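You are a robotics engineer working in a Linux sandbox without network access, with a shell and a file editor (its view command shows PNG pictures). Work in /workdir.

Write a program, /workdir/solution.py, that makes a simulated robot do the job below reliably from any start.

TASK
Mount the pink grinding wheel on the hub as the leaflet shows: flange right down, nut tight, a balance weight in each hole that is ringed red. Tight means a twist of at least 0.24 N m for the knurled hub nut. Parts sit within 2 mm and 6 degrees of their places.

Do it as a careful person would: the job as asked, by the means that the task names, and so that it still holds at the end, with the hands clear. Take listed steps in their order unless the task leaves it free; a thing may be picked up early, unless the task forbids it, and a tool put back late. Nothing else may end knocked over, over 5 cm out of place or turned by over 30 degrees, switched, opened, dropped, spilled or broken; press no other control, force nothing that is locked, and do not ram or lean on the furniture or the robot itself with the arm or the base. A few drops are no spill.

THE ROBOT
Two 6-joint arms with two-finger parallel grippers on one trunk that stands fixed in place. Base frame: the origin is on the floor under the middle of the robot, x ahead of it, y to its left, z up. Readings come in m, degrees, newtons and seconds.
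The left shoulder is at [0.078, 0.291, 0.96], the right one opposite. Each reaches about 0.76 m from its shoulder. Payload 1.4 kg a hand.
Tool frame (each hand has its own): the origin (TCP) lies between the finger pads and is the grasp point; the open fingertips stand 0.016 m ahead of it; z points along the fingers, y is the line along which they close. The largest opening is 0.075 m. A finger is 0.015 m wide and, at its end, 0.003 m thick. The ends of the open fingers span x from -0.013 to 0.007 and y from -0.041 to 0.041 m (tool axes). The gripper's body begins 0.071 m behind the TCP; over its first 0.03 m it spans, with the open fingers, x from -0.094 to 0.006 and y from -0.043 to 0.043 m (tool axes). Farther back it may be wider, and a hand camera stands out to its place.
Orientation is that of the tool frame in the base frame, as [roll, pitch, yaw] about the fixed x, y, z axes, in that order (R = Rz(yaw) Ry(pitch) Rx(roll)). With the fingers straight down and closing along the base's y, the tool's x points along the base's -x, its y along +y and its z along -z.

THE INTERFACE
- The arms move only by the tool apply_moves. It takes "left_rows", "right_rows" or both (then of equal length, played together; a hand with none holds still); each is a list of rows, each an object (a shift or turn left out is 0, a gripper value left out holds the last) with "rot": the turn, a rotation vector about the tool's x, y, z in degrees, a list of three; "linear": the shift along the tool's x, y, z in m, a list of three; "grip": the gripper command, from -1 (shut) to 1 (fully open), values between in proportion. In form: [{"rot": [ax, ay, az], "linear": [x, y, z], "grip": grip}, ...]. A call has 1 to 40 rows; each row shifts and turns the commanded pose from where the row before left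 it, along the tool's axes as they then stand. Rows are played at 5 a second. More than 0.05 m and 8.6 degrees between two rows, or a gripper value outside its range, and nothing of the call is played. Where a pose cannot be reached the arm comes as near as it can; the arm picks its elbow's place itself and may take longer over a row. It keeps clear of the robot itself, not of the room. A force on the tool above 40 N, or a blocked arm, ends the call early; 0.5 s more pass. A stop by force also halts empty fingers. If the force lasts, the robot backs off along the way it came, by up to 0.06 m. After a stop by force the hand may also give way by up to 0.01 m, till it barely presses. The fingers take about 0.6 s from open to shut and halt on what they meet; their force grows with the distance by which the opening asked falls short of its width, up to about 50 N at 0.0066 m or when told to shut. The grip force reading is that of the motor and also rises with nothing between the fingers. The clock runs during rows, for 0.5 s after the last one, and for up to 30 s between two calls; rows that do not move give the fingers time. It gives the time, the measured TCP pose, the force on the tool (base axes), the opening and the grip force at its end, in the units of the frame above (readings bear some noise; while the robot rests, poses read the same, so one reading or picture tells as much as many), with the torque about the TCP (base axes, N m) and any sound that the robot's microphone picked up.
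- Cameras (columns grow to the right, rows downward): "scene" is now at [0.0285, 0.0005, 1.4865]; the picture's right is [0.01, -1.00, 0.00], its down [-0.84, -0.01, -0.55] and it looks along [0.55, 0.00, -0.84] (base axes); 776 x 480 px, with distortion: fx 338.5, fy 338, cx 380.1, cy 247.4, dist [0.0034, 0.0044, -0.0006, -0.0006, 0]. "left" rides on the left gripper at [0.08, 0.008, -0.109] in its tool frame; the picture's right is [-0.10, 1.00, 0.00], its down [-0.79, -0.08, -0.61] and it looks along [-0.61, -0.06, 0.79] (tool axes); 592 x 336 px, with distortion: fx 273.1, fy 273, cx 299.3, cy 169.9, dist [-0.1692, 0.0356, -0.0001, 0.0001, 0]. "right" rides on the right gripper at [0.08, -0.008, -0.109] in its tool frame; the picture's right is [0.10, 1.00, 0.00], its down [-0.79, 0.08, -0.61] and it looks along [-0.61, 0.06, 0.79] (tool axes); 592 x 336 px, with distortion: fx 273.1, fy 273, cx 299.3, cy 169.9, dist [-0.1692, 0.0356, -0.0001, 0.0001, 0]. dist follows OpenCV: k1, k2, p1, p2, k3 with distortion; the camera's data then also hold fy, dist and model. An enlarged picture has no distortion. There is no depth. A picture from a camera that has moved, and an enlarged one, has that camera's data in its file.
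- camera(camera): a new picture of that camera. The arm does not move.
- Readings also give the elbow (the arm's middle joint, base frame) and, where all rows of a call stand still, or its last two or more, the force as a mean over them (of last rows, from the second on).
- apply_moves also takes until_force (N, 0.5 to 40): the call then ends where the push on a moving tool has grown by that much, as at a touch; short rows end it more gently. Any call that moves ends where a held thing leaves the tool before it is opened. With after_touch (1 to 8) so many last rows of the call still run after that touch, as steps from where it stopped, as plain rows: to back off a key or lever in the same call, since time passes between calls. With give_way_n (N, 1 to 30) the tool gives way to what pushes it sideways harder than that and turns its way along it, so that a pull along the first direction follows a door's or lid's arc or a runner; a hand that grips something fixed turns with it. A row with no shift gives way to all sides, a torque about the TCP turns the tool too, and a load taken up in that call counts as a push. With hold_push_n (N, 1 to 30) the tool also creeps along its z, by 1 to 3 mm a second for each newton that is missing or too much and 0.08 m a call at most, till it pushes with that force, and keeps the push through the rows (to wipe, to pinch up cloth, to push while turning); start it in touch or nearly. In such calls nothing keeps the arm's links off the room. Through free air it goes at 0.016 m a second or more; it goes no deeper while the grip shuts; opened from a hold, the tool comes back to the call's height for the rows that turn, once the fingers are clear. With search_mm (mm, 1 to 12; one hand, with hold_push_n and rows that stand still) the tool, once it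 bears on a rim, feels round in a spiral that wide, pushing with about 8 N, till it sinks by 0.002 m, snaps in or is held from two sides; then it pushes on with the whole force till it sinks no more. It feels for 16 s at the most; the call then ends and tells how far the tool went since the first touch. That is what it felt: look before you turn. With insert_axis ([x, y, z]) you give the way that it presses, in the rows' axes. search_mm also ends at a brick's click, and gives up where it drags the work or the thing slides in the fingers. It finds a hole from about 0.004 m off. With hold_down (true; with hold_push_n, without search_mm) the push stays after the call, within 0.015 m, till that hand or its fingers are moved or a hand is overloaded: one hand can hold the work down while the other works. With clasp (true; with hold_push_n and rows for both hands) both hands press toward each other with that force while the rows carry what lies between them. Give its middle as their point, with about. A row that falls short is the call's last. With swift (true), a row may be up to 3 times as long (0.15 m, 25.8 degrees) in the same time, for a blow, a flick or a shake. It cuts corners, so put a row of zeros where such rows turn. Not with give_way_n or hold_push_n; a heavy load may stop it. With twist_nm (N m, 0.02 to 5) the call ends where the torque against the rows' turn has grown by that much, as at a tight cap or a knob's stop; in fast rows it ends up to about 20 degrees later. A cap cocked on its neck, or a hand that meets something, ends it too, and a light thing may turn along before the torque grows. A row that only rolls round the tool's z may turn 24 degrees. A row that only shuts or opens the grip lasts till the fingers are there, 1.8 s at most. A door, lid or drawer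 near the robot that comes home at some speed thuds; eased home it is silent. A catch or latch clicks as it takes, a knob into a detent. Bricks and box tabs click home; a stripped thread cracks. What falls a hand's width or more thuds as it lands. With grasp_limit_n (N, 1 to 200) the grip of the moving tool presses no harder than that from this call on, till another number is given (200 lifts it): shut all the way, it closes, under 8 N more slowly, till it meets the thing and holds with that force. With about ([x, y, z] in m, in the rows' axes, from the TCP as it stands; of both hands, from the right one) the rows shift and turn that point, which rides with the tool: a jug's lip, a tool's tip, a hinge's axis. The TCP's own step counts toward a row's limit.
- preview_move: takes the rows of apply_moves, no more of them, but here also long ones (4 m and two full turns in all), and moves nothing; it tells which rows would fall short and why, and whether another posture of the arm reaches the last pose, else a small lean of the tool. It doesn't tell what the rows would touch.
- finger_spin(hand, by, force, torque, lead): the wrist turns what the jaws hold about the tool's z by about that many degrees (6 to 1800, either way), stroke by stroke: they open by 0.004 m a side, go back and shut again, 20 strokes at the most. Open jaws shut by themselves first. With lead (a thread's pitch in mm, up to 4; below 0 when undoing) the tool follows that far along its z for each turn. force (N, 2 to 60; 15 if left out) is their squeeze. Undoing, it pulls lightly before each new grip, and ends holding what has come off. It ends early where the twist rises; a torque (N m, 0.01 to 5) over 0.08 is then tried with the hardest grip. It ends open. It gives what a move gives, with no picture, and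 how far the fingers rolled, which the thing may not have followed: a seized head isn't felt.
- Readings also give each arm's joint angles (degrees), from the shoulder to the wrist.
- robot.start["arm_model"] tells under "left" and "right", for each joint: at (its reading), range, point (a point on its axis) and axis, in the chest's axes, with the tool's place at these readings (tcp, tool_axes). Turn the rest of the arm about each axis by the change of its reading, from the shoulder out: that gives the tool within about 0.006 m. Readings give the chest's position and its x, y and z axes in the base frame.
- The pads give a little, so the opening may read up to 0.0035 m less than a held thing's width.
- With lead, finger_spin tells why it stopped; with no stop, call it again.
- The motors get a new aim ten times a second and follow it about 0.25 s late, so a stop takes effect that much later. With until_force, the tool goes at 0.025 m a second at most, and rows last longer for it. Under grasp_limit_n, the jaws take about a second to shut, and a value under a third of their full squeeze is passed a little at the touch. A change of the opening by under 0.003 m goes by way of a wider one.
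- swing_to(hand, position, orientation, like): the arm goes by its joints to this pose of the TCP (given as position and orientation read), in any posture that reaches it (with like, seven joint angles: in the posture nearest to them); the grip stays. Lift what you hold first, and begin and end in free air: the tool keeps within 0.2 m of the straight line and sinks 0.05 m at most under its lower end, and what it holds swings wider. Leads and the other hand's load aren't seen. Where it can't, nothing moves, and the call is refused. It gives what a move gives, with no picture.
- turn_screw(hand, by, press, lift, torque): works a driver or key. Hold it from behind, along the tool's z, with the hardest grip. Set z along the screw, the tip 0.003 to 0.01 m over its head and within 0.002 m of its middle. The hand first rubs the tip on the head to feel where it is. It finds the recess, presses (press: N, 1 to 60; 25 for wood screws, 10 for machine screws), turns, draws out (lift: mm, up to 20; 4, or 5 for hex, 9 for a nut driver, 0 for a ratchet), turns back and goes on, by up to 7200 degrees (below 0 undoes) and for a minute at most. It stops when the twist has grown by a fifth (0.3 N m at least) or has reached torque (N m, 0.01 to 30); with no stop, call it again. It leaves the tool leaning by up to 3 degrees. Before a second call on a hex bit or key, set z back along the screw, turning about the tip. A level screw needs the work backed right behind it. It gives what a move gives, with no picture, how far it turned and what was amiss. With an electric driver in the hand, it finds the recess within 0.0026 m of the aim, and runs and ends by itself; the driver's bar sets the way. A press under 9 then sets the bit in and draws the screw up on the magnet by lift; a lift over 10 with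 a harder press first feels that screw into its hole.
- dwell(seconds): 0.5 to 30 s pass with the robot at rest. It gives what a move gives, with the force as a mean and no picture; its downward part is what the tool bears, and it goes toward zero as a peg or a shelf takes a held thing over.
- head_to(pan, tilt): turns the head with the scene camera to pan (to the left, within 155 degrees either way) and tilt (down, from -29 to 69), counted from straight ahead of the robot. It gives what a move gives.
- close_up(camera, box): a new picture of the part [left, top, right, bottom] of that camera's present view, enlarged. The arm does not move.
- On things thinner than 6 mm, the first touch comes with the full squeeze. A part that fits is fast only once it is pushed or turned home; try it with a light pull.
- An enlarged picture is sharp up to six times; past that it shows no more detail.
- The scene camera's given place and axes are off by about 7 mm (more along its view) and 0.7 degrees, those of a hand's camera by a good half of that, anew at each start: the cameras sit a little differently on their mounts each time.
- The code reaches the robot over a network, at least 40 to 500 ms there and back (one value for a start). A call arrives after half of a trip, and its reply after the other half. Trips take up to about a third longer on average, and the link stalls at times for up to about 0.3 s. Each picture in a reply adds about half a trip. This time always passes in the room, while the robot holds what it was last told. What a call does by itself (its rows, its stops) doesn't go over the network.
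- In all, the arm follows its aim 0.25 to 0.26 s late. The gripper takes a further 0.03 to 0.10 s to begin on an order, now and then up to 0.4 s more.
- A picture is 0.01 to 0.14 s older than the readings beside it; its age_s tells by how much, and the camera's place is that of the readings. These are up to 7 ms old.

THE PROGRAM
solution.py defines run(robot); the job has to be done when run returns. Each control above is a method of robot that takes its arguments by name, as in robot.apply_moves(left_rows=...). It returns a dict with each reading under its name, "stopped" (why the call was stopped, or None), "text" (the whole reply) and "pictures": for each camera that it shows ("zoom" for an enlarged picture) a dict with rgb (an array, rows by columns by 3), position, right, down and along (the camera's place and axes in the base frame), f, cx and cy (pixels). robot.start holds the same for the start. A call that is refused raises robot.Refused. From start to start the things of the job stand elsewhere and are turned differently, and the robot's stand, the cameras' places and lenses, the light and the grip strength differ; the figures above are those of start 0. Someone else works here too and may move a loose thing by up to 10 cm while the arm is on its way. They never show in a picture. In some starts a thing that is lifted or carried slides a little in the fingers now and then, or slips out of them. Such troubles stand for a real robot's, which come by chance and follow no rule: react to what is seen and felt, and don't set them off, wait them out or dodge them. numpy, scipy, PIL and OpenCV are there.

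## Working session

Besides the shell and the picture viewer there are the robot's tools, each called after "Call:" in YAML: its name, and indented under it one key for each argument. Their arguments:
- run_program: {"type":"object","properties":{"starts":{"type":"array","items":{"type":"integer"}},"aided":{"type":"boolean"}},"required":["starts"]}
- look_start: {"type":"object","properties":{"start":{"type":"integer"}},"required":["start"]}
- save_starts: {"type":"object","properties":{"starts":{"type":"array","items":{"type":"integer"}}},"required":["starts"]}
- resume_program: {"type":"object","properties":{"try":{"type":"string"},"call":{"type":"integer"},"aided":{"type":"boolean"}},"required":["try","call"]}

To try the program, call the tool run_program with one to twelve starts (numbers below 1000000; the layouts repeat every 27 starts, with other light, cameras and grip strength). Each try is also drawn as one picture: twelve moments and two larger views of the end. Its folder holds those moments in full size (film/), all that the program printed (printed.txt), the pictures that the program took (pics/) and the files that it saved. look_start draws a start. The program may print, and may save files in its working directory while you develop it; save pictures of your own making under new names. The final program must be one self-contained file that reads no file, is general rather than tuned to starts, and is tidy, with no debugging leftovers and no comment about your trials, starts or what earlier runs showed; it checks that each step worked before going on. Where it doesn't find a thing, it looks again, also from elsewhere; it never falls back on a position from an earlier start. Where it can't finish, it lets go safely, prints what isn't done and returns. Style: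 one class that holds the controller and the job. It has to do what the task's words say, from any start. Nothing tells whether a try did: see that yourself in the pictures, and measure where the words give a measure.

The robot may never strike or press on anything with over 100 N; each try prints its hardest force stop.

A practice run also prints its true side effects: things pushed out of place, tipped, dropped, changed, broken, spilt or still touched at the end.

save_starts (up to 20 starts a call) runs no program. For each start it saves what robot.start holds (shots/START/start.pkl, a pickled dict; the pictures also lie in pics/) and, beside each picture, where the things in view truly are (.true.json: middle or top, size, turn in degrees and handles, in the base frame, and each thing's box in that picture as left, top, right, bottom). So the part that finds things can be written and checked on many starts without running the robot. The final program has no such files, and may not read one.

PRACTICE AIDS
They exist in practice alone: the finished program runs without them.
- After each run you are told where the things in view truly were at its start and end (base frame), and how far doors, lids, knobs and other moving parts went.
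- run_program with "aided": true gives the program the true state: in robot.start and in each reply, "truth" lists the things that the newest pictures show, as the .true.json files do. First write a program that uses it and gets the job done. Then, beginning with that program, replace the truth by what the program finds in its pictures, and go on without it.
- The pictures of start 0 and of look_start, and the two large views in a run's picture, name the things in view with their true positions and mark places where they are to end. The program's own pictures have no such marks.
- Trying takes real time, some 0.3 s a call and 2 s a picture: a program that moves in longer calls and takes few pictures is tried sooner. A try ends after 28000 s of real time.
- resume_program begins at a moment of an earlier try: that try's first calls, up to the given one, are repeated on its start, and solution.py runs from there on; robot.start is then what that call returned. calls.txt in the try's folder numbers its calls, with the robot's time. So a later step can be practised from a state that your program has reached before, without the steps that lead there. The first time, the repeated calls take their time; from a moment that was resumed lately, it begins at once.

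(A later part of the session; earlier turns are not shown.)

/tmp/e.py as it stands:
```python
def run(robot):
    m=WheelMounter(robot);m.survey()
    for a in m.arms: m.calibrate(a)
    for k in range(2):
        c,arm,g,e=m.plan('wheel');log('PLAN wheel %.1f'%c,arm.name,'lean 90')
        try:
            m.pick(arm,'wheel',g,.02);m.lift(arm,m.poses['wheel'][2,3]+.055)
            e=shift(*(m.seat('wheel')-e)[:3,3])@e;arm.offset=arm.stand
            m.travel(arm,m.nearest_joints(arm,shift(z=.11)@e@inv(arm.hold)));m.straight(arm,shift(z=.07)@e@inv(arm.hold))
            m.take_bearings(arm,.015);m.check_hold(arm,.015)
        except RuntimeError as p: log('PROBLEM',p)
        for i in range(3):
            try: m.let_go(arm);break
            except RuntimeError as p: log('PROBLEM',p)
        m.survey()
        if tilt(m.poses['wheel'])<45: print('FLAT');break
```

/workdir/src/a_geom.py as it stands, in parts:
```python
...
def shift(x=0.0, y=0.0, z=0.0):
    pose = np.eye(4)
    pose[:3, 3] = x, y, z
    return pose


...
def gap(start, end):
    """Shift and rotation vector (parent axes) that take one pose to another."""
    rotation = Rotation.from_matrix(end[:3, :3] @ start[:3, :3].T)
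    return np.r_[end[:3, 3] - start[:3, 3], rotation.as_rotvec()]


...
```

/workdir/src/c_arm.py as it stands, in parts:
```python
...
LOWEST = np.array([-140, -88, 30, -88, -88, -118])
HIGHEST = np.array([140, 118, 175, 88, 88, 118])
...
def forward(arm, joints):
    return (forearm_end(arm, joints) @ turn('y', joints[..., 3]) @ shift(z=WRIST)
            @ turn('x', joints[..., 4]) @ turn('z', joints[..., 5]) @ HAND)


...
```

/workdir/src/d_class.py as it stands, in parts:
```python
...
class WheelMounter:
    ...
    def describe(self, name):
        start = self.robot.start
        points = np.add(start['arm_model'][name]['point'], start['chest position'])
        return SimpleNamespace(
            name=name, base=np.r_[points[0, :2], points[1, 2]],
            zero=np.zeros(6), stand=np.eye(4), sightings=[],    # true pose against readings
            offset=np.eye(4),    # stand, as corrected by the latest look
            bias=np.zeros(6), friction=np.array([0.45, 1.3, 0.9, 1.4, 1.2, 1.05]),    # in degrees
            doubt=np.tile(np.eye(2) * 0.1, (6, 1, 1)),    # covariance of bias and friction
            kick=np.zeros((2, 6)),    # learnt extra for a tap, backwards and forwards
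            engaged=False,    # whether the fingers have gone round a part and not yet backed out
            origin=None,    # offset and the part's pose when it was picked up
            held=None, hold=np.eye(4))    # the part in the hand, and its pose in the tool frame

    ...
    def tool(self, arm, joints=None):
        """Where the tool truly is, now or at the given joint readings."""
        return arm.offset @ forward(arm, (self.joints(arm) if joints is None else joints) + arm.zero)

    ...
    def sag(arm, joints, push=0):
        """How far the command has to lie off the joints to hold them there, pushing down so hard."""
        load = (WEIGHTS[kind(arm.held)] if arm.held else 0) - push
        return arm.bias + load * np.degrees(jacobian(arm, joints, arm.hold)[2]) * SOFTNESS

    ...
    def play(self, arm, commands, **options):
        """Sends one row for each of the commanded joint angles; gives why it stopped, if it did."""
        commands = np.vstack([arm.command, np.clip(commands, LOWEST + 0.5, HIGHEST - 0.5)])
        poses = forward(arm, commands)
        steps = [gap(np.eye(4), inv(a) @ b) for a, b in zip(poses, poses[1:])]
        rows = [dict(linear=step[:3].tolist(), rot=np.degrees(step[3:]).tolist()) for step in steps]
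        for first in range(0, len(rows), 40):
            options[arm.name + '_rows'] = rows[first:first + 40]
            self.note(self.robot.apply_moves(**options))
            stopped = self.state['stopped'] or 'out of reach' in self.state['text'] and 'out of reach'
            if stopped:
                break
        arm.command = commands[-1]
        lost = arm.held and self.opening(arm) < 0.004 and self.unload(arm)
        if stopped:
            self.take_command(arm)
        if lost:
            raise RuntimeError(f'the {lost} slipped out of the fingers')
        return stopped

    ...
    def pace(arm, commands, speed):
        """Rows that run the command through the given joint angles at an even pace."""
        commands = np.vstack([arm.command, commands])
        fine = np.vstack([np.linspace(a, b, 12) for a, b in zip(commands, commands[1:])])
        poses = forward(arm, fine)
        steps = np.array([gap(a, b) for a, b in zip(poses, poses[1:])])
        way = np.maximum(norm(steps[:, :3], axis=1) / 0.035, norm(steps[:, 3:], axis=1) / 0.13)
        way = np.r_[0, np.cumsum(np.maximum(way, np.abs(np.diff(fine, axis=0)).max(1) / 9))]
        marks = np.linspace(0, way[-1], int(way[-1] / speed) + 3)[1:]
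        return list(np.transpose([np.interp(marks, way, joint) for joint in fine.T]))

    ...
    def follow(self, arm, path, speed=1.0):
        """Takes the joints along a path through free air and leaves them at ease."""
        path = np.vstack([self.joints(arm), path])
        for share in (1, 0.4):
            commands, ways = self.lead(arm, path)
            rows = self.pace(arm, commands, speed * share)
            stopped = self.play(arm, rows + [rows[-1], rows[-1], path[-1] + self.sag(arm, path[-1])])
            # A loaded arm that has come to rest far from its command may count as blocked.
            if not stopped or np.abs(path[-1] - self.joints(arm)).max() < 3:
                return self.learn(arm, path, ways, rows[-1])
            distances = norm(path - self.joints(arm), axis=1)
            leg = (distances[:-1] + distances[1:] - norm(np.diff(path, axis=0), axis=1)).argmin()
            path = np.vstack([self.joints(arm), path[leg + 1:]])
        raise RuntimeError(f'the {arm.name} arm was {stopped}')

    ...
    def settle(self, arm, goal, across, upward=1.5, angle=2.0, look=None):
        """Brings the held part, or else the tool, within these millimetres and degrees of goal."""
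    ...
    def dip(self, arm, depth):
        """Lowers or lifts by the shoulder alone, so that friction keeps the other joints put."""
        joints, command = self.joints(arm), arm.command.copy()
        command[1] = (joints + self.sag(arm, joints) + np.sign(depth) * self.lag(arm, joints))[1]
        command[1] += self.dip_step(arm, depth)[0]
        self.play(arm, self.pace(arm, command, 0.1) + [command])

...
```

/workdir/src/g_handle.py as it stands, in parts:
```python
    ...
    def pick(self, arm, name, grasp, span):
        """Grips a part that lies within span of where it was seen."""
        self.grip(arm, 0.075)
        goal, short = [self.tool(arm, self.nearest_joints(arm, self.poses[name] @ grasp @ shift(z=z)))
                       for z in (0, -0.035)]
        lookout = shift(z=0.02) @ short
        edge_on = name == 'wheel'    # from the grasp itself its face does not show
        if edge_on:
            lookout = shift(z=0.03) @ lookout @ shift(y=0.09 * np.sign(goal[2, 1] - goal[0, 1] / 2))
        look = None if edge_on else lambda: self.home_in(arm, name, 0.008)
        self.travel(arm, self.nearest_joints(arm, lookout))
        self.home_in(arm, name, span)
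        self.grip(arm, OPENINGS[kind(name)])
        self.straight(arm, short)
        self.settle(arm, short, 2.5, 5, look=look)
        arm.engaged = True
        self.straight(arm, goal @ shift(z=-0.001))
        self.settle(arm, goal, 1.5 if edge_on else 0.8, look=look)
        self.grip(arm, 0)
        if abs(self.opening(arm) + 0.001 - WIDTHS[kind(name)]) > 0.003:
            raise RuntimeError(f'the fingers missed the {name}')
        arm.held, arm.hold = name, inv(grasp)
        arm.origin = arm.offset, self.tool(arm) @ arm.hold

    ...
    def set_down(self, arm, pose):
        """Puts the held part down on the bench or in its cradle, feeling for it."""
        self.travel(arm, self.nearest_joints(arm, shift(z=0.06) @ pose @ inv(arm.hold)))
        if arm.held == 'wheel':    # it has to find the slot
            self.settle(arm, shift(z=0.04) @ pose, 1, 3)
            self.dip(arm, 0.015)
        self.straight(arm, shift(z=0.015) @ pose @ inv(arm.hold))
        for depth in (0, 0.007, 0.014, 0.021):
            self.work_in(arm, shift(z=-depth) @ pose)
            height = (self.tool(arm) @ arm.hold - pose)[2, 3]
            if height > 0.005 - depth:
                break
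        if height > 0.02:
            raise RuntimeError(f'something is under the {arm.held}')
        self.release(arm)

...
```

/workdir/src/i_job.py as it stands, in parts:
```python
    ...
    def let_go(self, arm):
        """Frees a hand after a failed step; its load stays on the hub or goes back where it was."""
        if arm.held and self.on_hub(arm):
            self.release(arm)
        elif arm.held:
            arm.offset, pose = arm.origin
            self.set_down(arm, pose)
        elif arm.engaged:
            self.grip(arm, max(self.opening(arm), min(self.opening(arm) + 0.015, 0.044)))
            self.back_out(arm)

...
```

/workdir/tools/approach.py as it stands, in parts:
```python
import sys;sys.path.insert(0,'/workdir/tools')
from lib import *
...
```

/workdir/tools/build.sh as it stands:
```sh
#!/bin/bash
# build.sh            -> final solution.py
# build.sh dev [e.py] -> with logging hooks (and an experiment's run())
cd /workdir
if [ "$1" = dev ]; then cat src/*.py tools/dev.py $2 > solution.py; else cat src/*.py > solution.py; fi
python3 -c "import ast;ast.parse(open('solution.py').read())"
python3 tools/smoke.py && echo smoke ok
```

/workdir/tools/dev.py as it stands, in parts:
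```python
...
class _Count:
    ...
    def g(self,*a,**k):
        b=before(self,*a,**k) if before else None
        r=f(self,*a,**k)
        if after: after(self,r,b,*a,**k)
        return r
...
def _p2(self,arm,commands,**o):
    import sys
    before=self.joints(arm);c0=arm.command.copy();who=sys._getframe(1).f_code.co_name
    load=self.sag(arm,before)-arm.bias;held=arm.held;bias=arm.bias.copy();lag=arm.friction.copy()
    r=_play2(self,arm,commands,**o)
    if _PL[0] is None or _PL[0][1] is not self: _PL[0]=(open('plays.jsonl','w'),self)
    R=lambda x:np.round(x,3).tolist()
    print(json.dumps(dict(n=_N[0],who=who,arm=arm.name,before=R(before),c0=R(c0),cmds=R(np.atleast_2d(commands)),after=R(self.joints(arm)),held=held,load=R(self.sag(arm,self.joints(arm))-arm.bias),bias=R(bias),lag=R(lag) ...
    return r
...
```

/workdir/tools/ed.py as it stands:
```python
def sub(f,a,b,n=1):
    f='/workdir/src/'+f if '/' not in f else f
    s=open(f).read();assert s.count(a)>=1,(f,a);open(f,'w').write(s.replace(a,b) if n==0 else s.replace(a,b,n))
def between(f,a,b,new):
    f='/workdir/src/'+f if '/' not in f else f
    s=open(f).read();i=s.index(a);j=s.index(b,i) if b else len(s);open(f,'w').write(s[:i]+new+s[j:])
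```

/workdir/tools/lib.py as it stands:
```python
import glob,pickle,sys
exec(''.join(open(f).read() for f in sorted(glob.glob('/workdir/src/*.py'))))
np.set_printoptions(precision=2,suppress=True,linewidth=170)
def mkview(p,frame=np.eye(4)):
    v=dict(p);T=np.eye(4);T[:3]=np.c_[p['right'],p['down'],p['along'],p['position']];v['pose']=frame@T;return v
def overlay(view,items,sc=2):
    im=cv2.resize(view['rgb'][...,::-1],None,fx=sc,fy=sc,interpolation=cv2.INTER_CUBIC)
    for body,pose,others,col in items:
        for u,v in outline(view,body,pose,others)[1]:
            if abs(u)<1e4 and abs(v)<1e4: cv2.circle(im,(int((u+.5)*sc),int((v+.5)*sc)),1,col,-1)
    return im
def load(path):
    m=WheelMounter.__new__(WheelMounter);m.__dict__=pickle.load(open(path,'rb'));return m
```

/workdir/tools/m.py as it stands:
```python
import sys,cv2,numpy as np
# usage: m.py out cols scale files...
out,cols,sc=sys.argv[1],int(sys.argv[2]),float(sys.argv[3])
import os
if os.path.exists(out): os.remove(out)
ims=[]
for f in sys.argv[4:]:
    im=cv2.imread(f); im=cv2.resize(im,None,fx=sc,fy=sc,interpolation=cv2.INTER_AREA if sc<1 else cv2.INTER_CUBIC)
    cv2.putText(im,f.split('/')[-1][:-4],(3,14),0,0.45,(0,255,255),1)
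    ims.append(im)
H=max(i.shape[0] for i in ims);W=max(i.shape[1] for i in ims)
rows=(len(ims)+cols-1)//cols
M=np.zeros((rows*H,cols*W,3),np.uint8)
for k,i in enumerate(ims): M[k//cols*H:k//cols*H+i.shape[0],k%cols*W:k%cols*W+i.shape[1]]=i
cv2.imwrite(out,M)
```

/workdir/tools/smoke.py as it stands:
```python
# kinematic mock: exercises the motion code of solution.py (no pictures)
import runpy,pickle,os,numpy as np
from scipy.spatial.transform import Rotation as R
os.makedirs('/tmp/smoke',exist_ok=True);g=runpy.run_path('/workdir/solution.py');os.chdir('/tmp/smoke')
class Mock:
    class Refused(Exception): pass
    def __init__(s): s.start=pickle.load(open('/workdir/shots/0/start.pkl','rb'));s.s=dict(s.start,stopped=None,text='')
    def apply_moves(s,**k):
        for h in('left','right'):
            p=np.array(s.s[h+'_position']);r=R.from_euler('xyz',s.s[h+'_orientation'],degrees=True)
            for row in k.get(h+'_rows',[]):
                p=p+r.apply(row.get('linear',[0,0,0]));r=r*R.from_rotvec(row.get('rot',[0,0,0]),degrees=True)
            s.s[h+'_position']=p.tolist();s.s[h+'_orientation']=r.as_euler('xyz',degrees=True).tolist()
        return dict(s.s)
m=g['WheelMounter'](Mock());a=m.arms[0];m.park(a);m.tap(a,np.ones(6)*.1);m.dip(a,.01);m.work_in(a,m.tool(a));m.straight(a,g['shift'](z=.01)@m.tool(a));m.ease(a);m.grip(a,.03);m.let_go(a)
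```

```bash
cd /workdir && cat > /tmp/b.py <<'EOF'
import sys;sys.path.insert(0,'/workdir/tools')
from lib import *
import json,glob,re
np.set_printoptions(precision=1,suppress=True,linewidth=200)
a=SimpleNamespace(base=np.array([.06,.3,.96]))
rows=[]
for f in sorted(glob.glob('/workdir/runs/05[02]_*/plays.jsonl')):
    T={int(m[1]):m[2] for m in re.finditer(r'\[(\d+) t.*?TEXT.*?stopped in row (\d+).*blocked;',open(f.replace('plays.jsonl','log.txt')).read())}
    for l in open(f):
        p=json.loads(l);G=lambda q,c:(lambda g:(norm(g[:3])*1000,np.degrees(norm(g[3:]))))(gap(forward(a,np.array(q)),forward(a,np.array(c))))
        c=[p['c0']]+p['cmds']
        rows.append((f.split('/')[-2],p['n'],p['who'],p['held'],p['stopped'] and T.get(p['n']-1),len(c)-1,*G(p['before'],p['c0']),*G(p['after'],c[-1]),*G(c[-2],c[-1]),*p['F']))
for r in rows:
    if r[4]: print(*r[:6],np.array(r[6:]))
print('not stopped')
for r in sorted([r for r in rows if r[4] is False and r[3]],key=lambda r:-r[8])[:16]: print(*r[:6],np.array(r[6:]))
EOF
python3 /tmp/b.py | awk 'NR<=14 || NR>28'; grep -c "blocked" runs/0{36,38,39,42}_*/log.txt | grep -v ':0'
```

```text
050_start55 44 follow wheel 15 15 [  5.9   0.5 102.8  15.1  22.4   1.    0.   -0.3  -3.6]
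050_start55 46 follow wheel 17 17 [ 68.7  10.9 100.   15.3  35.4   4.3  -3.5  -5.   -3.2]
050_start55 48 follow wheel 10 10 [70.7 11.4 95.8 14.5 22.3  1.  -3.2 -2.9 -3.4]
050_start55 50 follow wheel 13 13 [68.1 11.  98.8 15.  18.4  2.5 -5.4 -6.3 -4.1]
050_start58 317 tap flange 7 7 [34.   4.9 26.7  4.9  0.   0.  -1.6 -1.8 -6.7]
050_start63 134 follow wheel 9 10 [79.9  9.5 95.  11.  33.6  4.  -1.2 -1.  -7.4]
050_start63 136 follow wheel 20 20 [42.9  7.3 94.4 10.8 33.6  4.  -1.3 -0.3 -8.2]
052_start55 44 follow wheel 16 16 [ 5.2  0.7 91.9 14.  33.8  2.1 -2.4 -4.5 -4.4]
052_start55 46 follow wheel 8 8 [70.3 10.4 91.1 14.9 17.5  2.7  2.2  2.7 -3.9]
052_start55 54 follow wheel 33 33 [38.   6.  94.1 15.5 22.5  2.6 -3.9 -3.7 -5.3]
052_start55 57 follow wheel 8 8 [69.6 10.6 93.9 15.3 24.5  1.7 -0.3 -0.7 -3.8]
052_start55 59 follow wheel 11 11 [73.8 11.2 91.3 14.9 16.6  2.8 -1.1 -1.2 -4.8]
052_start55 62 follow wheel 8 8 [77.  10.9 80.7 13.  25.   1.1  0.8  0.3 -4.8]
052_start55 64 follow wheel 6 6 [70.8 10.3 92.8 15.1  6.7  1.8 -2.  -3.3 -4.3]
052_start55 125 follow wheel 8 8 [76.4 11.5 96.1 15.1 47.6  5.3 -0.2 -0.1 -4.6]
052_start55 127 follow wheel 11 11 [80.2 12.3 99.4 16.1 47.5  5.3 -0.2  0.1 -4.3]
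052_start55 129 follow wheel 7 7 [76.8 11.6 98.6 15.7 47.4  5.2 -1.9 -2.4 -4.3]
052_start55 131 follow wheel 11 11 [79.8 12.1 99.8 16.  47.5  5.3 -1.7 -1.  -4.9]
not stopped
050_start63 132 follow wheel False 11 [  4.7   0.8  79.9   9.5   7.4   0.8   4.7   3.3 -17.1]
052_start55 60 follow wheel False 7 [71.7 10.7 77.  10.9 23.3  2.7  3.6  4.2 -4.6]
050_start55 51 follow wheel False 8 [67.3 10.7 74.5 10.1 22.2  1.9  4.4  5.4 -3.7]
052_start55 47 follow wheel False 12 [76.1 11.5 73.8 10.7 23.8  2.7  4.7  4.4 -3.3]
052_start55 65 follow wheel False 10 [76.7 11.7 72.3 10.7 16.5  2.6  2.9  4.9 -3.8]
052_start55 84 work_in wheel False 30 [68.6 10.1 71.9 10.   7.4  0.4  2.   1.1 -5.3]
052_start55 70 follow wheel False 11 [75.7 11.6 71.  10.1 16.7  2.9  3.2  4.1 -4.3]
052_start55 80 follow wheel False 15 [70.5 10.6 70.9 10.1 36.2  3.9  2.4  3.9 -6.1]
052_start55 75 follow wheel False 10 [76.2 11.7 70.4 10.5 16.3  2.5 -4.1 -3.8 -4.1]
052_start55 117 follow wheel False 7 [72.9 10.7 69.8 10.5 24.1  0.7 -3.2 -3.6 -3.5]
052_start55 55 follow wheel False 9 [73.2 11.  69.6 10.6 17.3  2.6  4.2  5.2 -3.8]
050_start55 52 follow wheel False 6 [74.5 10.1 69.4  9.7 19.5  1.7  3.7  3.5 -3.7]
052_start55 85 work_in wheel False 30 [71.9 10.  65.9  9.   7.4  0.4  0.8  1.2 -4.6]
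052_start63 54 tap wheel False 7 [62.   9.4 65.6  9.9  0.   0.   0.9  1.3 -5.1]
052_start63 52 tap wheel False 7 [61.   9.4 65.   9.9  0.   0.   1.5  1.  -5. ]
050_start55 53 follow wheel False 13 [69.4  9.7 64.1  8.9 13.2  1.2  0.1  0.6 -4.7]
runs/036_start3/log.txt:1
runs/038_start4/log.txt:10
runs/038_start8/log.txt:4
runs/042_start30/log.txt:9
runs/042_start53/log.txt:1
```

```bash
cd /workdir && python3 - <<'EOF'
exec(open('tools/ed.py').read())
G='src/g_handle.py';J='src/i_job.py';D='src/d_class.py'
sub(D,"""        commands = np.vstack([arm.command, np.clip(commands, LOWEST + 0.5, HIGHEST - 0.5)])
""","""        commands = np.vstack([arm.command, commands])
        # A call that ends far from its command counts as blocked, so friction bears part of a load.
        commands[-1, 1:4] += max(-self.sag(arm, commands[-1])[1:4].sum() - 8, 0) / 3
        commands[1:] = np.clip(commands[1:], LOWEST + 0.5, HIGHEST - 0.5)
""")
sub(D,"""            # A loaded arm that has come to rest far from its command may count as blocked.
""","")
sub(G,"arm.origin = arm.offset, self.tool(arm) @ arm.hold","arm.origin = arm.offset, arm.hold, self.tool(arm) @ arm.hold")
sub(J,"arm.offset, pose = arm.origin","arm.offset, arm.hold, pose = arm.origin")
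sub(D,"# offset and the part's pose when it was picked up","# offset, hold and the part's pose when it was picked up")
sub(G,"""        if arm.held == 'wheel':    # it has to find the slot
            self.settle(arm, shift(z=0.04) @ pose, 1, 3)
            self.dip(arm, 0.015)
""","""        for aside in (0, 0.002, -0.002, 0.004, -0.004) if arm.held == 'wheel' else ():
            self.settle(arm, shift(z=0.04) @ pose @ shift(z=aside), 0.7, 3, 0.7)
            self.dip(arm, 0.03)
            if (self.tool(arm) @ arm.hold - pose)[2, 3] < 0.026:    # it has found the slot
                break
""")
EOF
tools/build.sh dev /tmp/e.py
```

```text
smoke ok
```

Call:
run_program:
  starts: [55,58,57,54]
  aided: true

```text
start 55: the program crashed; ended at 67 s after 40 calls; force stops 0; side effects: new wheel is still touched; picture: runs/053_start55/film.png
truly, at the start (base frame, m): pink grinding wheel middle [0.529, 0.329, 0.814], turned -122.0 degrees; wheel flange middle [0.65, -0.072, 0.751], turned 147.0 degrees; balance weight middle [0.439, -0.05, 0.751], turned -106.0 degrees; balance weight middle [0.398, -0.09, 0.751], turned -165.0 degrees; knurled hub nut middle [0.415, 0.093, 0.748], turned -73.0 degrees; wheel cradle middle [0.529, 0.329, 0.762], turned -122.0 degrees; small beech block middle [0.492, -0.06, 0.751], turned -90.0 degrees
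truly, at the end (base frame, m): pink grinding wheel middle [0.53, 0.328, 0.814], turned -122.0 degrees; wheel flange middle [0.65, -0.072, 0.751], turned 147.0 degrees; balance weight middle [0.439, -0.05, 0.751], turned -106.0 degrees; balance weight middle [0.398, -0.09, 0.751], turned -165.0 degrees; knurled hub nut middle [0.415, 0.093, 0.748], turned -73.0 degrees; wheel cradle middle [0.529, 0.329, 0.762], turned -122.0 degrees; leaflet middle [0.8, 0.246, 0.873], turned -84.0 degrees; small beech block middle [0.492, -0.06, 0.751], turned -90.0 degrees; bronze cage cover middle [0.652, 0.625, 0.757], turned -90.0 degrees; ribbed beech block middle [0.652, 0.625, 0.747], turned -90.0 degrees
Traceback (most recent call last):
  File "solution.py", line 1593, in run
    m.pick(arm,'wheel',g,.02);m.lift(arm,m.poses['wheel'][2,3]+.055)
                              ~~~~~~^^^^^^^^^^^^^^^^^^^^^^^^^^^^^^^^
  File "solution.py", line 1182, in lift
    self.straight(arm, goal @ inv(arm.hold))
    ~~~~~~~~~~~~~^^^^^^^^^^^^^^^^^^^^^^^^^^^
  File "solution.py", line 757, in straight
    self.follow(arm, self.line(arm, pose), 0.4)
    ~~~~~~~~~~~^^^^^^^^^^^^^^^^^^^^^^^^^^^^^^^^
  File "solution.py", line 1520, in g
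    r=f(self,*a,**k)
  File "solution.py", line 676, in follow
    stopped = self.play(arm, rows + [rows[-1], rows[-1], path[-1] + self.sag(arm, path[-1])])
  File "solution.py", line 1581, in _p2
    r=_play2(self,arm,commands,**o)
  File "solution.py", line 1557, in _p
    _LAST[0]=np.vstack([arm.command,commands]);return _play(self,arm,commands,**o)
                                                      ~~~~~^^^^^^^^^^^^^^^^^^^^^^^
  File "solution.py", line 627, in play
    self.note(self.robot.apply_moves(**options))
              ~~~~~~~~~~~~~~~~~~~~~~^^^^^^^^^^^
  File "solution.py", line 1489, in f
    r=getattr(s.r,n)(**k)
Refused: row 16 steps farther than a row can; nothing moved

start 58: the program ran to its end; ended at 232 s after 118 calls; force stops 0; side effects: none; picture: runs/053_start58/film.png
truly, at the start (base frame, m): pink grinding wheel middle [0.414, 0.164, 0.814], turned -63.0 degrees; wheel flange middle [0.55, -0.066, 0.751], turned -21.0 degrees; balance weight middle [0.386, -0.036, 0.751], turned 40.0 degrees; balance weight middle [0.376, -0.179, 0.751], turned -165.0 degrees; knurled hub nut middle [0.362, 0.021, 0.748], turned -31.0 degrees; wheel cradle middle [0.414, 0.164, 0.762], turned -63.0 degrees; small beech block middle [0.442, -0.16, 0.751], turned -90.0 degrees
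truly, at the end (base frame, m): pink grinding wheel middle [0.415, 0.165, 0.814], turned -63.0 degrees; wheel flange middle [0.55, -0.066, 0.751], turned -21.0 degrees; balance weight middle [0.386, -0.036, 0.751], turned 40.0 degrees; balance weight middle [0.376, -0.179, 0.751], turned -165.0 degrees; knurled hub nut middle [0.362, 0.021, 0.748], turned -31.0 degrees

start 57: the program ran to its end; ended at 184 s after 132 calls; force stops 0; side effects: none; picture: runs/053_start57/film.png
truly, at the start (base frame, m): pink grinding wheel middle [0.438, 0.369, 0.814], turned -112.0 degrees; wheel flange middle [0.492, -0.018, 0.751], turned -120.0 degrees; balance weight middle [0.405, 0.004, 0.751], turned 131.0 degrees; balance weight middle [0.475, -0.126, 0.751], turned 36.0 degrees; knurled hub nut middle [0.267, 0.153, 0.748], turned -83.0 degrees; wheel cradle middle [0.438, 0.369, 0.762], turned -112.0 degrees; leaflet middle [0.669, 0.239, 0.873], turned -91.0 degrees; small beech block middle [0.392, -0.06, 0.751], turned -90.0 degrees
truly, at the end (base frame, m): pink grinding wheel middle [0.366, 0.383, 0.772], turned -105.0 degrees; wheel flange middle [0.492, -0.018, 0.751], turned -120.0 degrees; balance weight middle [0.405, 0.004, 0.751], turned 131.0 degrees; balance weight middle [0.475, -0.126, 0.751], turned 36.0 degrees; knurled hub nut middle [0.267, 0.153, 0.748], turned -83.0 degrees; wheel cradle middle [0.436, 0.37, 0.762], turned -112.0 degrees

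start 54: the program ran to its end; ended at 231 s after 120 calls; force stops 0; side effects: none; picture: runs/053_start54/film.png
truly, at the start (base frame, m): pink grinding wheel middle [0.454, 0.209, 0.814], turned -65.0 degrees; wheel flange middle [0.591, -0.06, 0.751], turned 71.0 degrees; balance weight middle [0.373, -0.084, 0.751], turned -16.0 degrees; balance weight middle [0.503, -0.178, 0.751], turned -109.0 degrees; knurled hub nut middle [0.41, 0.051, 0.748], turned -154.0 degrees; small beech block middle [0.442, -0.16, 0.751], turned -90.0 degrees; wheel cradle middle [0.454, 0.209, 0.762], turned -65.0 degrees
truly, at the end (base frame, m): pink grinding wheel middle [0.454, 0.209, 0.814], turned -63.0 degrees; wheel flange middle [0.591, -0.06, 0.751], turned 71.0 degrees; balance weight middle [0.373, -0.084, 0.751], turned -16.0 degrees; balance weight middle [0.503, -0.178, 0.751], turned -109.0 degrees; knurled hub nut middle [0.41, 0.051, 0.748], turned -154.0 degrees
```

```bash
cd /workdir && python3 tools/sm.py 053 | cut -c1-170
```

```text
== 053_start54 <wh .17 -2.4 -21.5> 
  #31 wh l90 c4.3: s1 |DOWN s5 d s2 d W W R <wh .18 -3.0 -21.4> 
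  #72 wh l90 c4.3: |DOWN s2 d s1 d s7 d s3 d W W R <wh .15 -2.9 -21.7>
== 053_start55 <wh .21 -2.4 -18.7> 
  #30 wh r90 c1.6: s1 s1
== 053_start57 <wh .12 0.4 -25.6> 
  #30 wh l90 c10.0: s1 s2 |DOWN s3 d s5 d s2 d W W R <wh .12 0.4 -25.4> 
  #79 wh l90 c10.0: s2 
  #89 !! the wheel slipped out of the fingers <wh .11 0.3 -25.7> <wh .17 -3.2 -16.9> <wh .17 -2.6 -6.4>
== 053_start58 <wh .18 0.6 -24.6> 
  #37 wh l90 c4.7: |DOWN s4 d s5 d W W R <wh .18 0.1 -24.1> 
  #79 wh l90 c4.8: s1 |DOWN s3 d s2 d W W R <wh .19 0.5 -24.7>
```

```bash
cd /workdir && grep -B3 -A3 "held thing left" runs/053_start57/log.txt | cut -c1-190; grep -h "held thing left" runs/0{3,4,5}*/log.txt | cut -c1-100; grep -l "slipped" runs/0*/log.txt; python3 tools/m.py /tmp/v.png 2 0.8 $(ls runs/053_start57/pics/*zoom.png | tail -19 | head -2)
```

```text
[365 t607.5] TEXT apply_moves ['stopped in row 13 (left hand): the held thing left the tool; the com
[366 t611.6] STROKE end 15 stopped in row 13 (left hand): the held thing left the tool; the commande
[40 t57.1] TEXT apply_moves ['stopped in row 10 (left hand): the held thing left the tool; the comma
[39 t58.9] TEXT apply_moves ['stopped in row 10 (left hand): the held thing left the tool; the comma
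[124 t165.8] TEXT apply_moves ['stopped in row 14 (right hand): the held thing left the tool; the co
[86 t188.5] TEXT apply_moves ['stopped in row 15 (right hand): the held thing left the tool; the com
runs/038_start4/log.txt
runs/042_start48/log.txt
runs/042_start51/log.txt
runs/050_start63/log.txt
runs/052_start63/log.txt
runs/053_start57/log.txt
```

View /tmp/v.png

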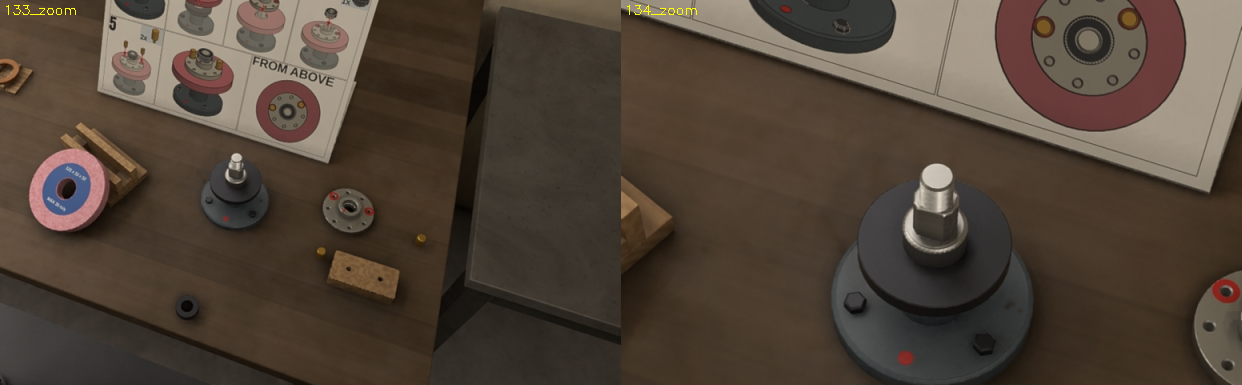

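```bash
cd /workdir && for r in 042_start48 042_start51 050_start63 052_start63 053_start57; do echo == $r; grep -B4 "PROBLEM.*slipped" runs/$r/log.txt | grep -v "RESYNC\|TEXT" | sed 's/  */ /g' | cut -c1-160; done; python3 - <<'EOF'
import sys;sys.path.insert(0,'/workdir/tools')
from lib import *
import json
a=SimpleNamespace(base=np.array([.06,.3,.96]))
for r,n in(('050_start63',42),('052_start63',87),('053_start57',89)):
    for l in open(f'/workdir/runs/{r}/plays.jsonl'):
        p=json.loads(l)
        if p['n']==n: print(r,len(p['cmds']),(forward(a,np.array(p['after']))-forward(a,np.array(p['before'])))[:3,3]*1000)
EOF
```

```text
== 042_start48
[38 t55.7] tap [ 0. 0. 0. -0.91 0. 0. ] got [-0.06 -0. 0.01 -0.95 0.03 -0.08]
[38 t55.7] settle 1 calls, left [-0.1 0.5 0.4 -0.1 0.4 -0.1]
[39 t57.1] grip (0,) 0.0159 55.4
[41 t60.6] PROBLEM the wheel slipped out of the fingers
== 042_start51
[37 t57.5] tap [0. 0.31 0. 0.14 0. 0. ] got [ 0.11 0.19 -0.02 0.11 0.02 0.01]
[37 t57.5] settle 1 calls, left [-0.6 -0.7 -1. 0.2 -0.1 0.3]
[38 t58.9] grip (0,) 0.0157 56.9
[40 t62.3] PROBLEM the wheel slipped out of the fingers
--
[122 t163.8] fit flange q 0.76 d [-0.2 -0.1 -0.1 -0. -0.5 0.3] at [604.2 -50.9 742.4] tilt 0.3
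[122 t163.8] settle 5 calls, left [-0.2 -0.3 1.1 0.2 0.6 -0.1]
[123 t165.8] grip (0,) 0.0321 57.1
[125 t170.4] PROBLEM the flange slipped out of the fingers
== 050_start63
[39 t78.5] tap [-0.13 0. 0. -0.61 0. 0. ] got [ 0.03 -0.18 0.36 -1.02 -0.01 -0. ]
[40 t80.8] tap [-0.17 0. 0. 0.16 0. 0. ] got [-0.21 0.06 -0.17 0.44 -0.06 -0.04]
[40 t80.8] settle 3 calls, left [-0.3 0.1 0.8 -0.6 0.2 -0. ]
[41 t82.4] grip (0,) 0.016 50.1
[42 t86.1] PROBLEM the wheel slipped out of the fingers
== 052_start63
[85 t188.5] grip (0,) 0.0157 50.0
[86 t192.8] STOPPED at [ 42.8 59.9 42.6 16.1 -20.4 -12.3] F [0.3, 0.4, 0.0] rows 15 [[59.1, 40.2, 17.1], [59.1, 40.2, 17.1], [61.3, 41.6, 15.7]]
[87 t193.9] PROBLEM the wheel slipped out of the fingers
== 053_start57
[86 t156.4] tap [ 0. -0.23 0. -0.56 0.15 0. ] got [ 0.13 -0.12 0.1 -0.33 0.01 0.04]
[87 t157.8] tap [ 0. 0. 0. -0.37 0.46 0. ] got [-0.09 0.01 -0.01 -0.48 0.39 -0.05]
[87 t157.8] settle 2 calls, left [-0.4 0.3 1. 0.4 0.4 -0.2]
[88 t159.0] grip (0,) 0.0158 56.2
[89 t161.6] PROBLEM the wheel slipped out of the fingers
```

```bash
cd /workdir && python3 - <<'EOF'
exec(open('tools/ed.py').read())
D='src/d_class.py'
sub(D,"""        for first in range(0, len(rows), 40):
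""","""        if any(norm(row['linear']) > 0.049 or norm(row['rot']) > 8.5 for row in rows):
            options['swift'] = True
        for first in range(0, len(rows), 40):
""")
EOF
cp runs/050_start55/cp0069_wheel.pkl data/cp/s55_69.pkl; tools/build.sh dev; cp -r src backup/src_054
```

```text
smoke ok
```

Call:
run_program:
  starts: [66,67,68,69,70,71,72,73,74,75,76,82]

```text
start 66: the program ran to its end; ended at 1001 s after 504 calls; force stops 0; side effects: none; picture: runs/054_start66/film.png
truly, at the start (base frame, m): pink grinding wheel middle [0.561, 0.197, 0.814], turned -106.0 degrees; wheel flange middle [0.542, -0.151, 0.751], turned 163.0 degrees; balance weight middle [0.336, -0.059, 0.751], turned 176.0 degrees; balance weight middle [0.42, -0.224, 0.751], turned 115.0 degrees; knurled hub nut middle [0.329, -0.037, 0.748], turned -75.0 degrees; small beech block middle [0.442, -0.16, 0.751], turned -90.0 degrees; wheel cradle middle [0.561, 0.197, 0.762], turned -106.0 degrees
truly, at the end (base frame, m): pink grinding wheel middle [0.502, 0.05, 0.81], turned -157.0 degrees; wheel flange middle [0.502, 0.05, 0.829], turned -89.0 degrees; balance weight middle [0.502, 0.081, 0.832], turned 148.0 degrees; balance weight middle [0.524, 0.029, 0.832], turned 122.0 degrees; knurled hub nut middle [0.502, 0.05, 0.848], turned -50.0 degrees
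While mounting the nut: the nut slipped out of the fingers.
Done: wheel, flange, nut and both weights are mounted.

start 67: the program ran to its end; ended at 756 s after 472 calls; force stops 0; side effects: none; picture: runs/054_start67/film.png
truly, at the start (base frame, m): pink grinding wheel middle [0.416, 0.332, 0.814], turned -117.0 degrees; wheel flange middle [0.554, -0.006, 0.751], turned -45.0 degrees; balance weight middle [0.299, 0.0, 0.751], turned 98.0 degrees; balance weight middle [0.327, -0.109, 0.751], turned -15.0 degrees; knurled hub nut middle [0.302, 0.065, 0.748], turned -109.0 degrees; wheel cradle middle [0.416, 0.332, 0.762], turned -117.0 degrees; small beech block middle [0.392, -0.06, 0.751], turned -90.0 degrees
truly, at the end (base frame, m): pink grinding wheel middle [0.452, 0.15, 0.81], turned 124.0 degrees; wheel flange middle [0.452, 0.15, 0.829], turned -90.0 degrees; balance weight middle [0.474, 0.128, 0.832], turned 74.0 degrees; balance weight middle [0.452, 0.18, 0.832], turned -45.0 degrees; knurled hub nut middle [0.452, 0.15, 0.848], turned -62.0 degrees; wheel cradle middle [0.415, 0.332, 0.762], turned -117.0 degrees
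Done: wheel, flange, nut and both weights are mounted.

start 68: the program ran to its end; ended at 909 s after 666 calls; force stops 0; side effects: none; picture: runs/054_start68/film.png
truly, at the start (base frame, m): pink grinding wheel middle [0.381, 0.17, 0.814], turned -108.0 degrees; wheel flange middle [0.627, -0.083, 0.751], turned -137.0 degrees; balance weight middle [0.367, -0.113, 0.751], turned -31.0 degrees; balance weight middle [0.373, -0.233, 0.751], turned -139.0 degrees; knurled hub nut middle [0.411, -0.061, 0.748], turned -4.0 degrees; wheel cradle middle [0.381, 0.17, 0.762], turned -108.0 degrees; small beech block middle [0.442, -0.21, 0.751], turned -90.0 degrees
truly, at the end (base frame, m): pink grinding wheel middle [0.502, 0.0, 0.81], turned -96.0 degrees; wheel flange middle [0.502, 0.0, 0.829], turned -90.0 degrees; balance weight middle [0.501, 0.031, 0.832], turned -59.0 degrees; balance weight middle [0.524, -0.021, 0.832], turned -23.0 degrees; knurled hub nut middle [0.502, 0.0, 0.848], turned 9.0 degrees
While mounting the flange: the flange is not where it was.
Done: wheel, flange, nut and both weights are mounted.

start 69: the program ran to its end; ended at 119 s after 119 calls; force stops 0; side effects: none; picture: runs/054_start69/film.png
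truly, at the start (base frame, m): pink grinding wheel middle [0.391, 0.361, 0.814], turned -50.0 degrees; wheel flange middle [0.575, 0.124, 0.751], turned -65.0 degrees; balance weight middle [0.36, 0.053, 0.751], turned -95.0 degrees; balance weight middle [0.45, -0.079, 0.751], turned -148.0 degrees; knurled hub nut middle [0.359, 0.102, 0.748], turned -161.0 degrees; small beech block middle [0.392, -0.06, 0.751], turned -90.0 degrees; wheel cradle middle [0.391, 0.361, 0.762], turned -50.0 degrees
truly, at the end (base frame, m): pink grinding wheel middle [0.575, 0.292, 0.748], turned -96.0 degrees; wheel flange middle [0.575, 0.124, 0.751], turned -65.0 degrees; balance weight middle [0.36, 0.053, 0.751], turned -95.0 degrees; balance weight middle [0.45, -0.079, 0.751], turned -148.0 degrees; knurled hub nut middle [0.359, 0.102, 0.748], turned -161.0 degrees; wheel cradle middle [0.391, 0.361, 0.762], turned -50.0 degrees
While mounting the wheel: the wheel slipped out of the fingers.
While mounting the wheel: there is no safe way to grip the wheel.
While mounting the wheel: there is no safe way to grip the wheel.
While mounting the wheel: there is no safe way to grip the wheel.
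While mounting the wheel: there is no safe way to grip the wheel.
While mounting the wheel: there is no safe way to grip the wheel.
While mounting the wheel: there is no safe way to grip the wheel.
While mounting the wheel: there is no safe way to grip the wheel.
Not mounted: wheel, flange, nut, first weight, second weight

start 70: the program ran to its end; ended at 735 s after 502 calls; force stops 0; side effects: none; picture: runs/054_start70/film.png
truly, at the start (base frame, m): pink grinding wheel middle [0.409, 0.233, 0.814], turned -56.0 degrees; wheel flange middle [0.56, -0.164, 0.751], turned -30.0 degrees; balance weight middle [0.386, -0.127, 0.751], turned -74.0 degrees; balance weight middle [0.417, -0.224, 0.751], turned 64.0 degrees; knurled hub nut middle [0.39, -0.004, 0.748], turned 168.0 degrees; small beech block middle [0.442, -0.16, 0.751], turned -90.0 degrees; wheel cradle middle [0.409, 0.233, 0.762], turned -56.0 degrees
truly, at the end (base frame, m): pink grinding wheel middle [0.502, 0.05, 0.81], turned -71.0 degrees; wheel flange middle [0.502, 0.05, 0.829], turned -90.0 degrees; balance weight middle [0.502, 0.081, 0.832], turned -125.0 degrees; balance weight middle [0.524, 0.029, 0.832], turned 72.0 degrees; knurled hub nut middle [0.502, 0.05, 0.848], turned 133.0 degrees
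Done: wheel, flange, nut and both weights are mounted.

start 71: the program ran to its end; ended at 1004 s after 641 calls; force stops 0; side effects: none; picture: runs/054_start71/film.png
truly, at the start (base frame, m): pink grinding wheel middle [0.568, 0.292, 0.814], turned -99.0 degrees; wheel flange middle [0.611, 0.071, 0.751], turned 52.0 degrees; balance weight middle [0.36, -0.04, 0.751], turned 88.0 degrees; balance weight middle [0.392, -0.061, 0.751], turned -75.0 degrees; knurled hub nut middle [0.501, -0.038, 0.748], turned -153.0 degrees; small beech block middle [0.442, -0.06, 0.751], turned -90.0 degrees; wheel cradle middle [0.568, 0.292, 0.762], turned -99.0 degrees
truly, at the end (base frame, m): pink grinding wheel middle [0.502, 0.15, 0.81], turned -87.0 degrees; wheel flange middle [0.502, 0.15, 0.829], turned -90.0 degrees; balance weight middle [0.524, 0.128, 0.832], turned 117.0 degrees; balance weight middle [0.502, 0.181, 0.832], turned -135.0 degrees; knurled hub nut middle [0.502, 0.15, 0.848], turned -177.0 degrees
Done: wheel, flange, nut and both weights are mounted.

start 72: the program ran to its end; ended at 861 s after 621 calls; force stops 0; side effects: none; picture: runs/054_start72/film.png
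truly, at the start (base frame, m): pink grinding wheel middle [0.524, 0.221, 0.814], turned -59.0 degrees; wheel flange middle [0.61, -0.131, 0.751], turned -90.0 degrees; balance weight middle [0.421, -0.092, 0.751], turned -9.0 degrees; balance weight middle [0.398, -0.206, 0.751], turned -166.0 degrees; knurled hub nut middle [0.401, -0.013, 0.748], turned 166.0 degrees; small beech block middle [0.442, -0.16, 0.751], turned -90.0 degrees; wheel cradle middle [0.524, 0.221, 0.762], turned -59.0 degrees
truly, at the end (base frame, m): pink grinding wheel middle [0.502, 0.05, 0.81], turned -59.0 degrees; wheel flange middle [0.502, 0.05, 0.829], turned -90.0 degrees; balance weight middle [0.502, 0.08, 0.832], turned -25.0 degrees; balance weight middle [0.524, 0.029, 0.832], turned -105.0 degrees; knurled hub nut middle [0.502, 0.05, 0.848], turned 160.0 degrees
Done: wheel, flange, nut and both weights are mounted.

start 73: the program ran to its end; ended at 746 s after 529 calls; force stops 0; side effects: none; picture: runs/054_start73/film.png
truly, at the start (base frame, m): pink grinding wheel middle [0.52, 0.285, 0.814], turned -95.0 degrees; wheel flange middle [0.539, 0.006, 0.751], turned -152.0 degrees; balance weight middle [0.32, -0.058, 0.751], turned 33.0 degrees; balance weight middle [0.44, -0.074, 0.751], turned 21.0 degrees; knurled hub nut middle [0.291, 0.145, 0.748], turned 133.0 degrees; small beech block middle [0.392, -0.06, 0.751], turned -90.0 degrees; wheel cradle middle [0.52, 0.285, 0.762], turned -95.0 degrees
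truly, at the end (base frame, m): pink grinding wheel middle [0.452, 0.15, 0.81], turned 127.0 degrees; wheel flange middle [0.452, 0.15, 0.829], turned -90.0 degrees; balance weight middle [0.474, 0.128, 0.832], turned 70.0 degrees; balance weight middle [0.452, 0.181, 0.832], turned -39.0 degrees; knurled hub nut middle [0.452, 0.15, 0.848], turned 102.0 degrees
While mounting the wheel: the wheel does not show in the fingers.
Done: wheel, flange, nut and both weights are mounted.

start 74: the program ran to its end; ended at 935 s after 572 calls; force stops 0; side effects: none; picture: runs/054_start74/film.png
truly, at the start (base frame, m): pink grinding wheel middle [0.405, 0.193, 0.814], turned -98.0 degrees; wheel flange middle [0.537, -0.095, 0.751], turned 130.0 degrees; balance weight middle [0.442, -0.084, 0.751], turned 130.0 degrees; balance weight middle [0.343, -0.153, 0.751], turned 61.0 degrees; knurled hub nut middle [0.37, 0.028, 0.748], turned 177.0 degrees; wheel cradle middle [0.405, 0.193, 0.762], turned -98.0 degrees; small beech block middle [0.442, -0.16, 0.751], turned -90.0 degrees
truly, at the end (base frame, m): pink grinding wheel middle [0.502, 0.05, 0.81], turned -80.0 degrees; wheel flange middle [0.502, 0.05, 0.829], turned -90.0 degrees; balance weight middle [0.502, 0.081, 0.832], turned 93.0 degrees; balance weight middle [0.524, 0.028, 0.832], turned 72.0 degrees; knurled hub nut middle [0.502, 0.05, 0.848], turned 160.0 degrees
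While mounting the flange: the flange is not where it was.
Done: wheel, flange, nut and both weights are mounted.

start 75: the program ran to its end; ended at 785 s after 523 calls; force stops 0; side effects: none; picture: runs/054_start75/film.png
truly, at the start (base frame, m): pink grinding wheel middle [0.461, 0.319, 0.814], turned -98.0 degrees; wheel flange middle [0.63, 0.003, 0.751], turned 175.0 degrees; balance weight middle [0.471, -0.022, 0.766], turned -85.0 degrees; balance weight middle [0.533, -0.187, 0.751], turned -96.0 degrees; knurled hub nut middle [0.407, -0.018, 0.748], turned -31.0 degrees; wheel cradle middle [0.461, 0.319, 0.762], turned -98.0 degrees; small beech block middle [0.473, -0.044, 0.751], turned -85.0 degrees
truly, at the end (base frame, m): pink grinding wheel middle [0.502, 0.1, 0.81], turned 105.0 degrees; wheel flange middle [0.502, 0.1, 0.829], turned -90.0 degrees; balance weight middle [0.502, 0.131, 0.832], turned 157.0 degrees; balance weight middle [0.524, 0.079, 0.832], turned -49.0 degrees; knurled hub nut middle [0.502, 0.1, 0.848], turned -103.0 degrees; wheel cradle middle [0.462, 0.319, 0.762], turned -97.0 degrees
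Done: wheel, flange, nut and both weights are mounted.

start 76: the program ran to its end; ended at 715 s after 483 calls; force stops 0; side effects: none; picture: runs/054_start76/film.png
truly, at the start (base frame, m): pink grinding wheel middle [0.526, 0.368, 0.814], turned -71.0 degrees; wheel flange middle [0.561, 0.007, 0.751], turned -85.0 degrees; balance weight middle [0.354, -0.057, 0.751], turned 1.0 degrees; balance weight middle [0.354, -0.091, 0.751], turned -35.0 degrees; knurled hub nut middle [0.375, 0.169, 0.748], turned 138.0 degrees; small beech block middle [0.442, -0.06, 0.751], turned -90.0 degrees; wheel cradle middle [0.526, 0.368, 0.762], turned -71.0 degrees
truly, at the end (base frame, m): pink grinding wheel middle [0.502, 0.15, 0.81], turned 93.0 degrees; wheel flange middle [0.502, 0.15, 0.829], turned -90.0 degrees; balance weight middle [0.502, 0.18, 0.832], turned -23.0 degrees; balance weight middle [0.524, 0.128, 0.832], turned 1.0 degrees; knurled hub nut middle [0.502, 0.15, 0.848], turned 115.0 degrees
While mounting the flange: the flange is not where it was.
Done: wheel, flange, nut and both weights are mounted.

start 82: the program ran to its end; ended at 1353 s after 932 calls; force stops 0; side effects: none; picture: runs/054_start82/film.png
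truly, at the start (base frame, m): pink grinding wheel middle [0.529, 0.329, 0.814], turned -122.0 degrees; wheel flange middle [0.65, -0.072, 0.751], turned 147.0 degrees; balance weight middle [0.439, -0.05, 0.751], turned -106.0 degrees; balance weight middle [0.398, -0.09, 0.751], turned -165.0 degrees; knurled hub nut middle [0.415, 0.093, 0.748], turned -73.0 degrees; wheel cradle middle [0.529, 0.329, 0.762], turned -122.0 degrees; small beech block middle [0.492, -0.06, 0.751], turned -90.0 degrees
truly, at the end (base frame, m): pink grinding wheel middle [0.552, 0.15, 0.81], turned -157.0 degrees; wheel flange middle [0.552, 0.15, 0.829], turned -91.0 degrees; balance weight middle [0.597, 0.127, 0.824], turned -23.0 degrees; balance weight middle [0.553, 0.181, 0.832], turned 164.0 degrees; knurled hub nut middle [0.552, 0.15, 0.848], turned -57.0 degrees
While mounting the first weight: the first weight is not where it was.
While mounting the second weight: the second weight is nowhere to be seen.
While mounting the second weight: the second weight is nowhere to be seen.
While mounting the second weight: the second weight is nowhere to be seen.
While mounting the second weight: the second weight is nowhere to be seen.
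While mounting the second weight: the second weight is nowhere to be seen.
While mounting the second weight: the second weight is nowhere to be seen.
While mounting the second weight: the second weight is nowhere to be seen.
Not mounted: second weight
```

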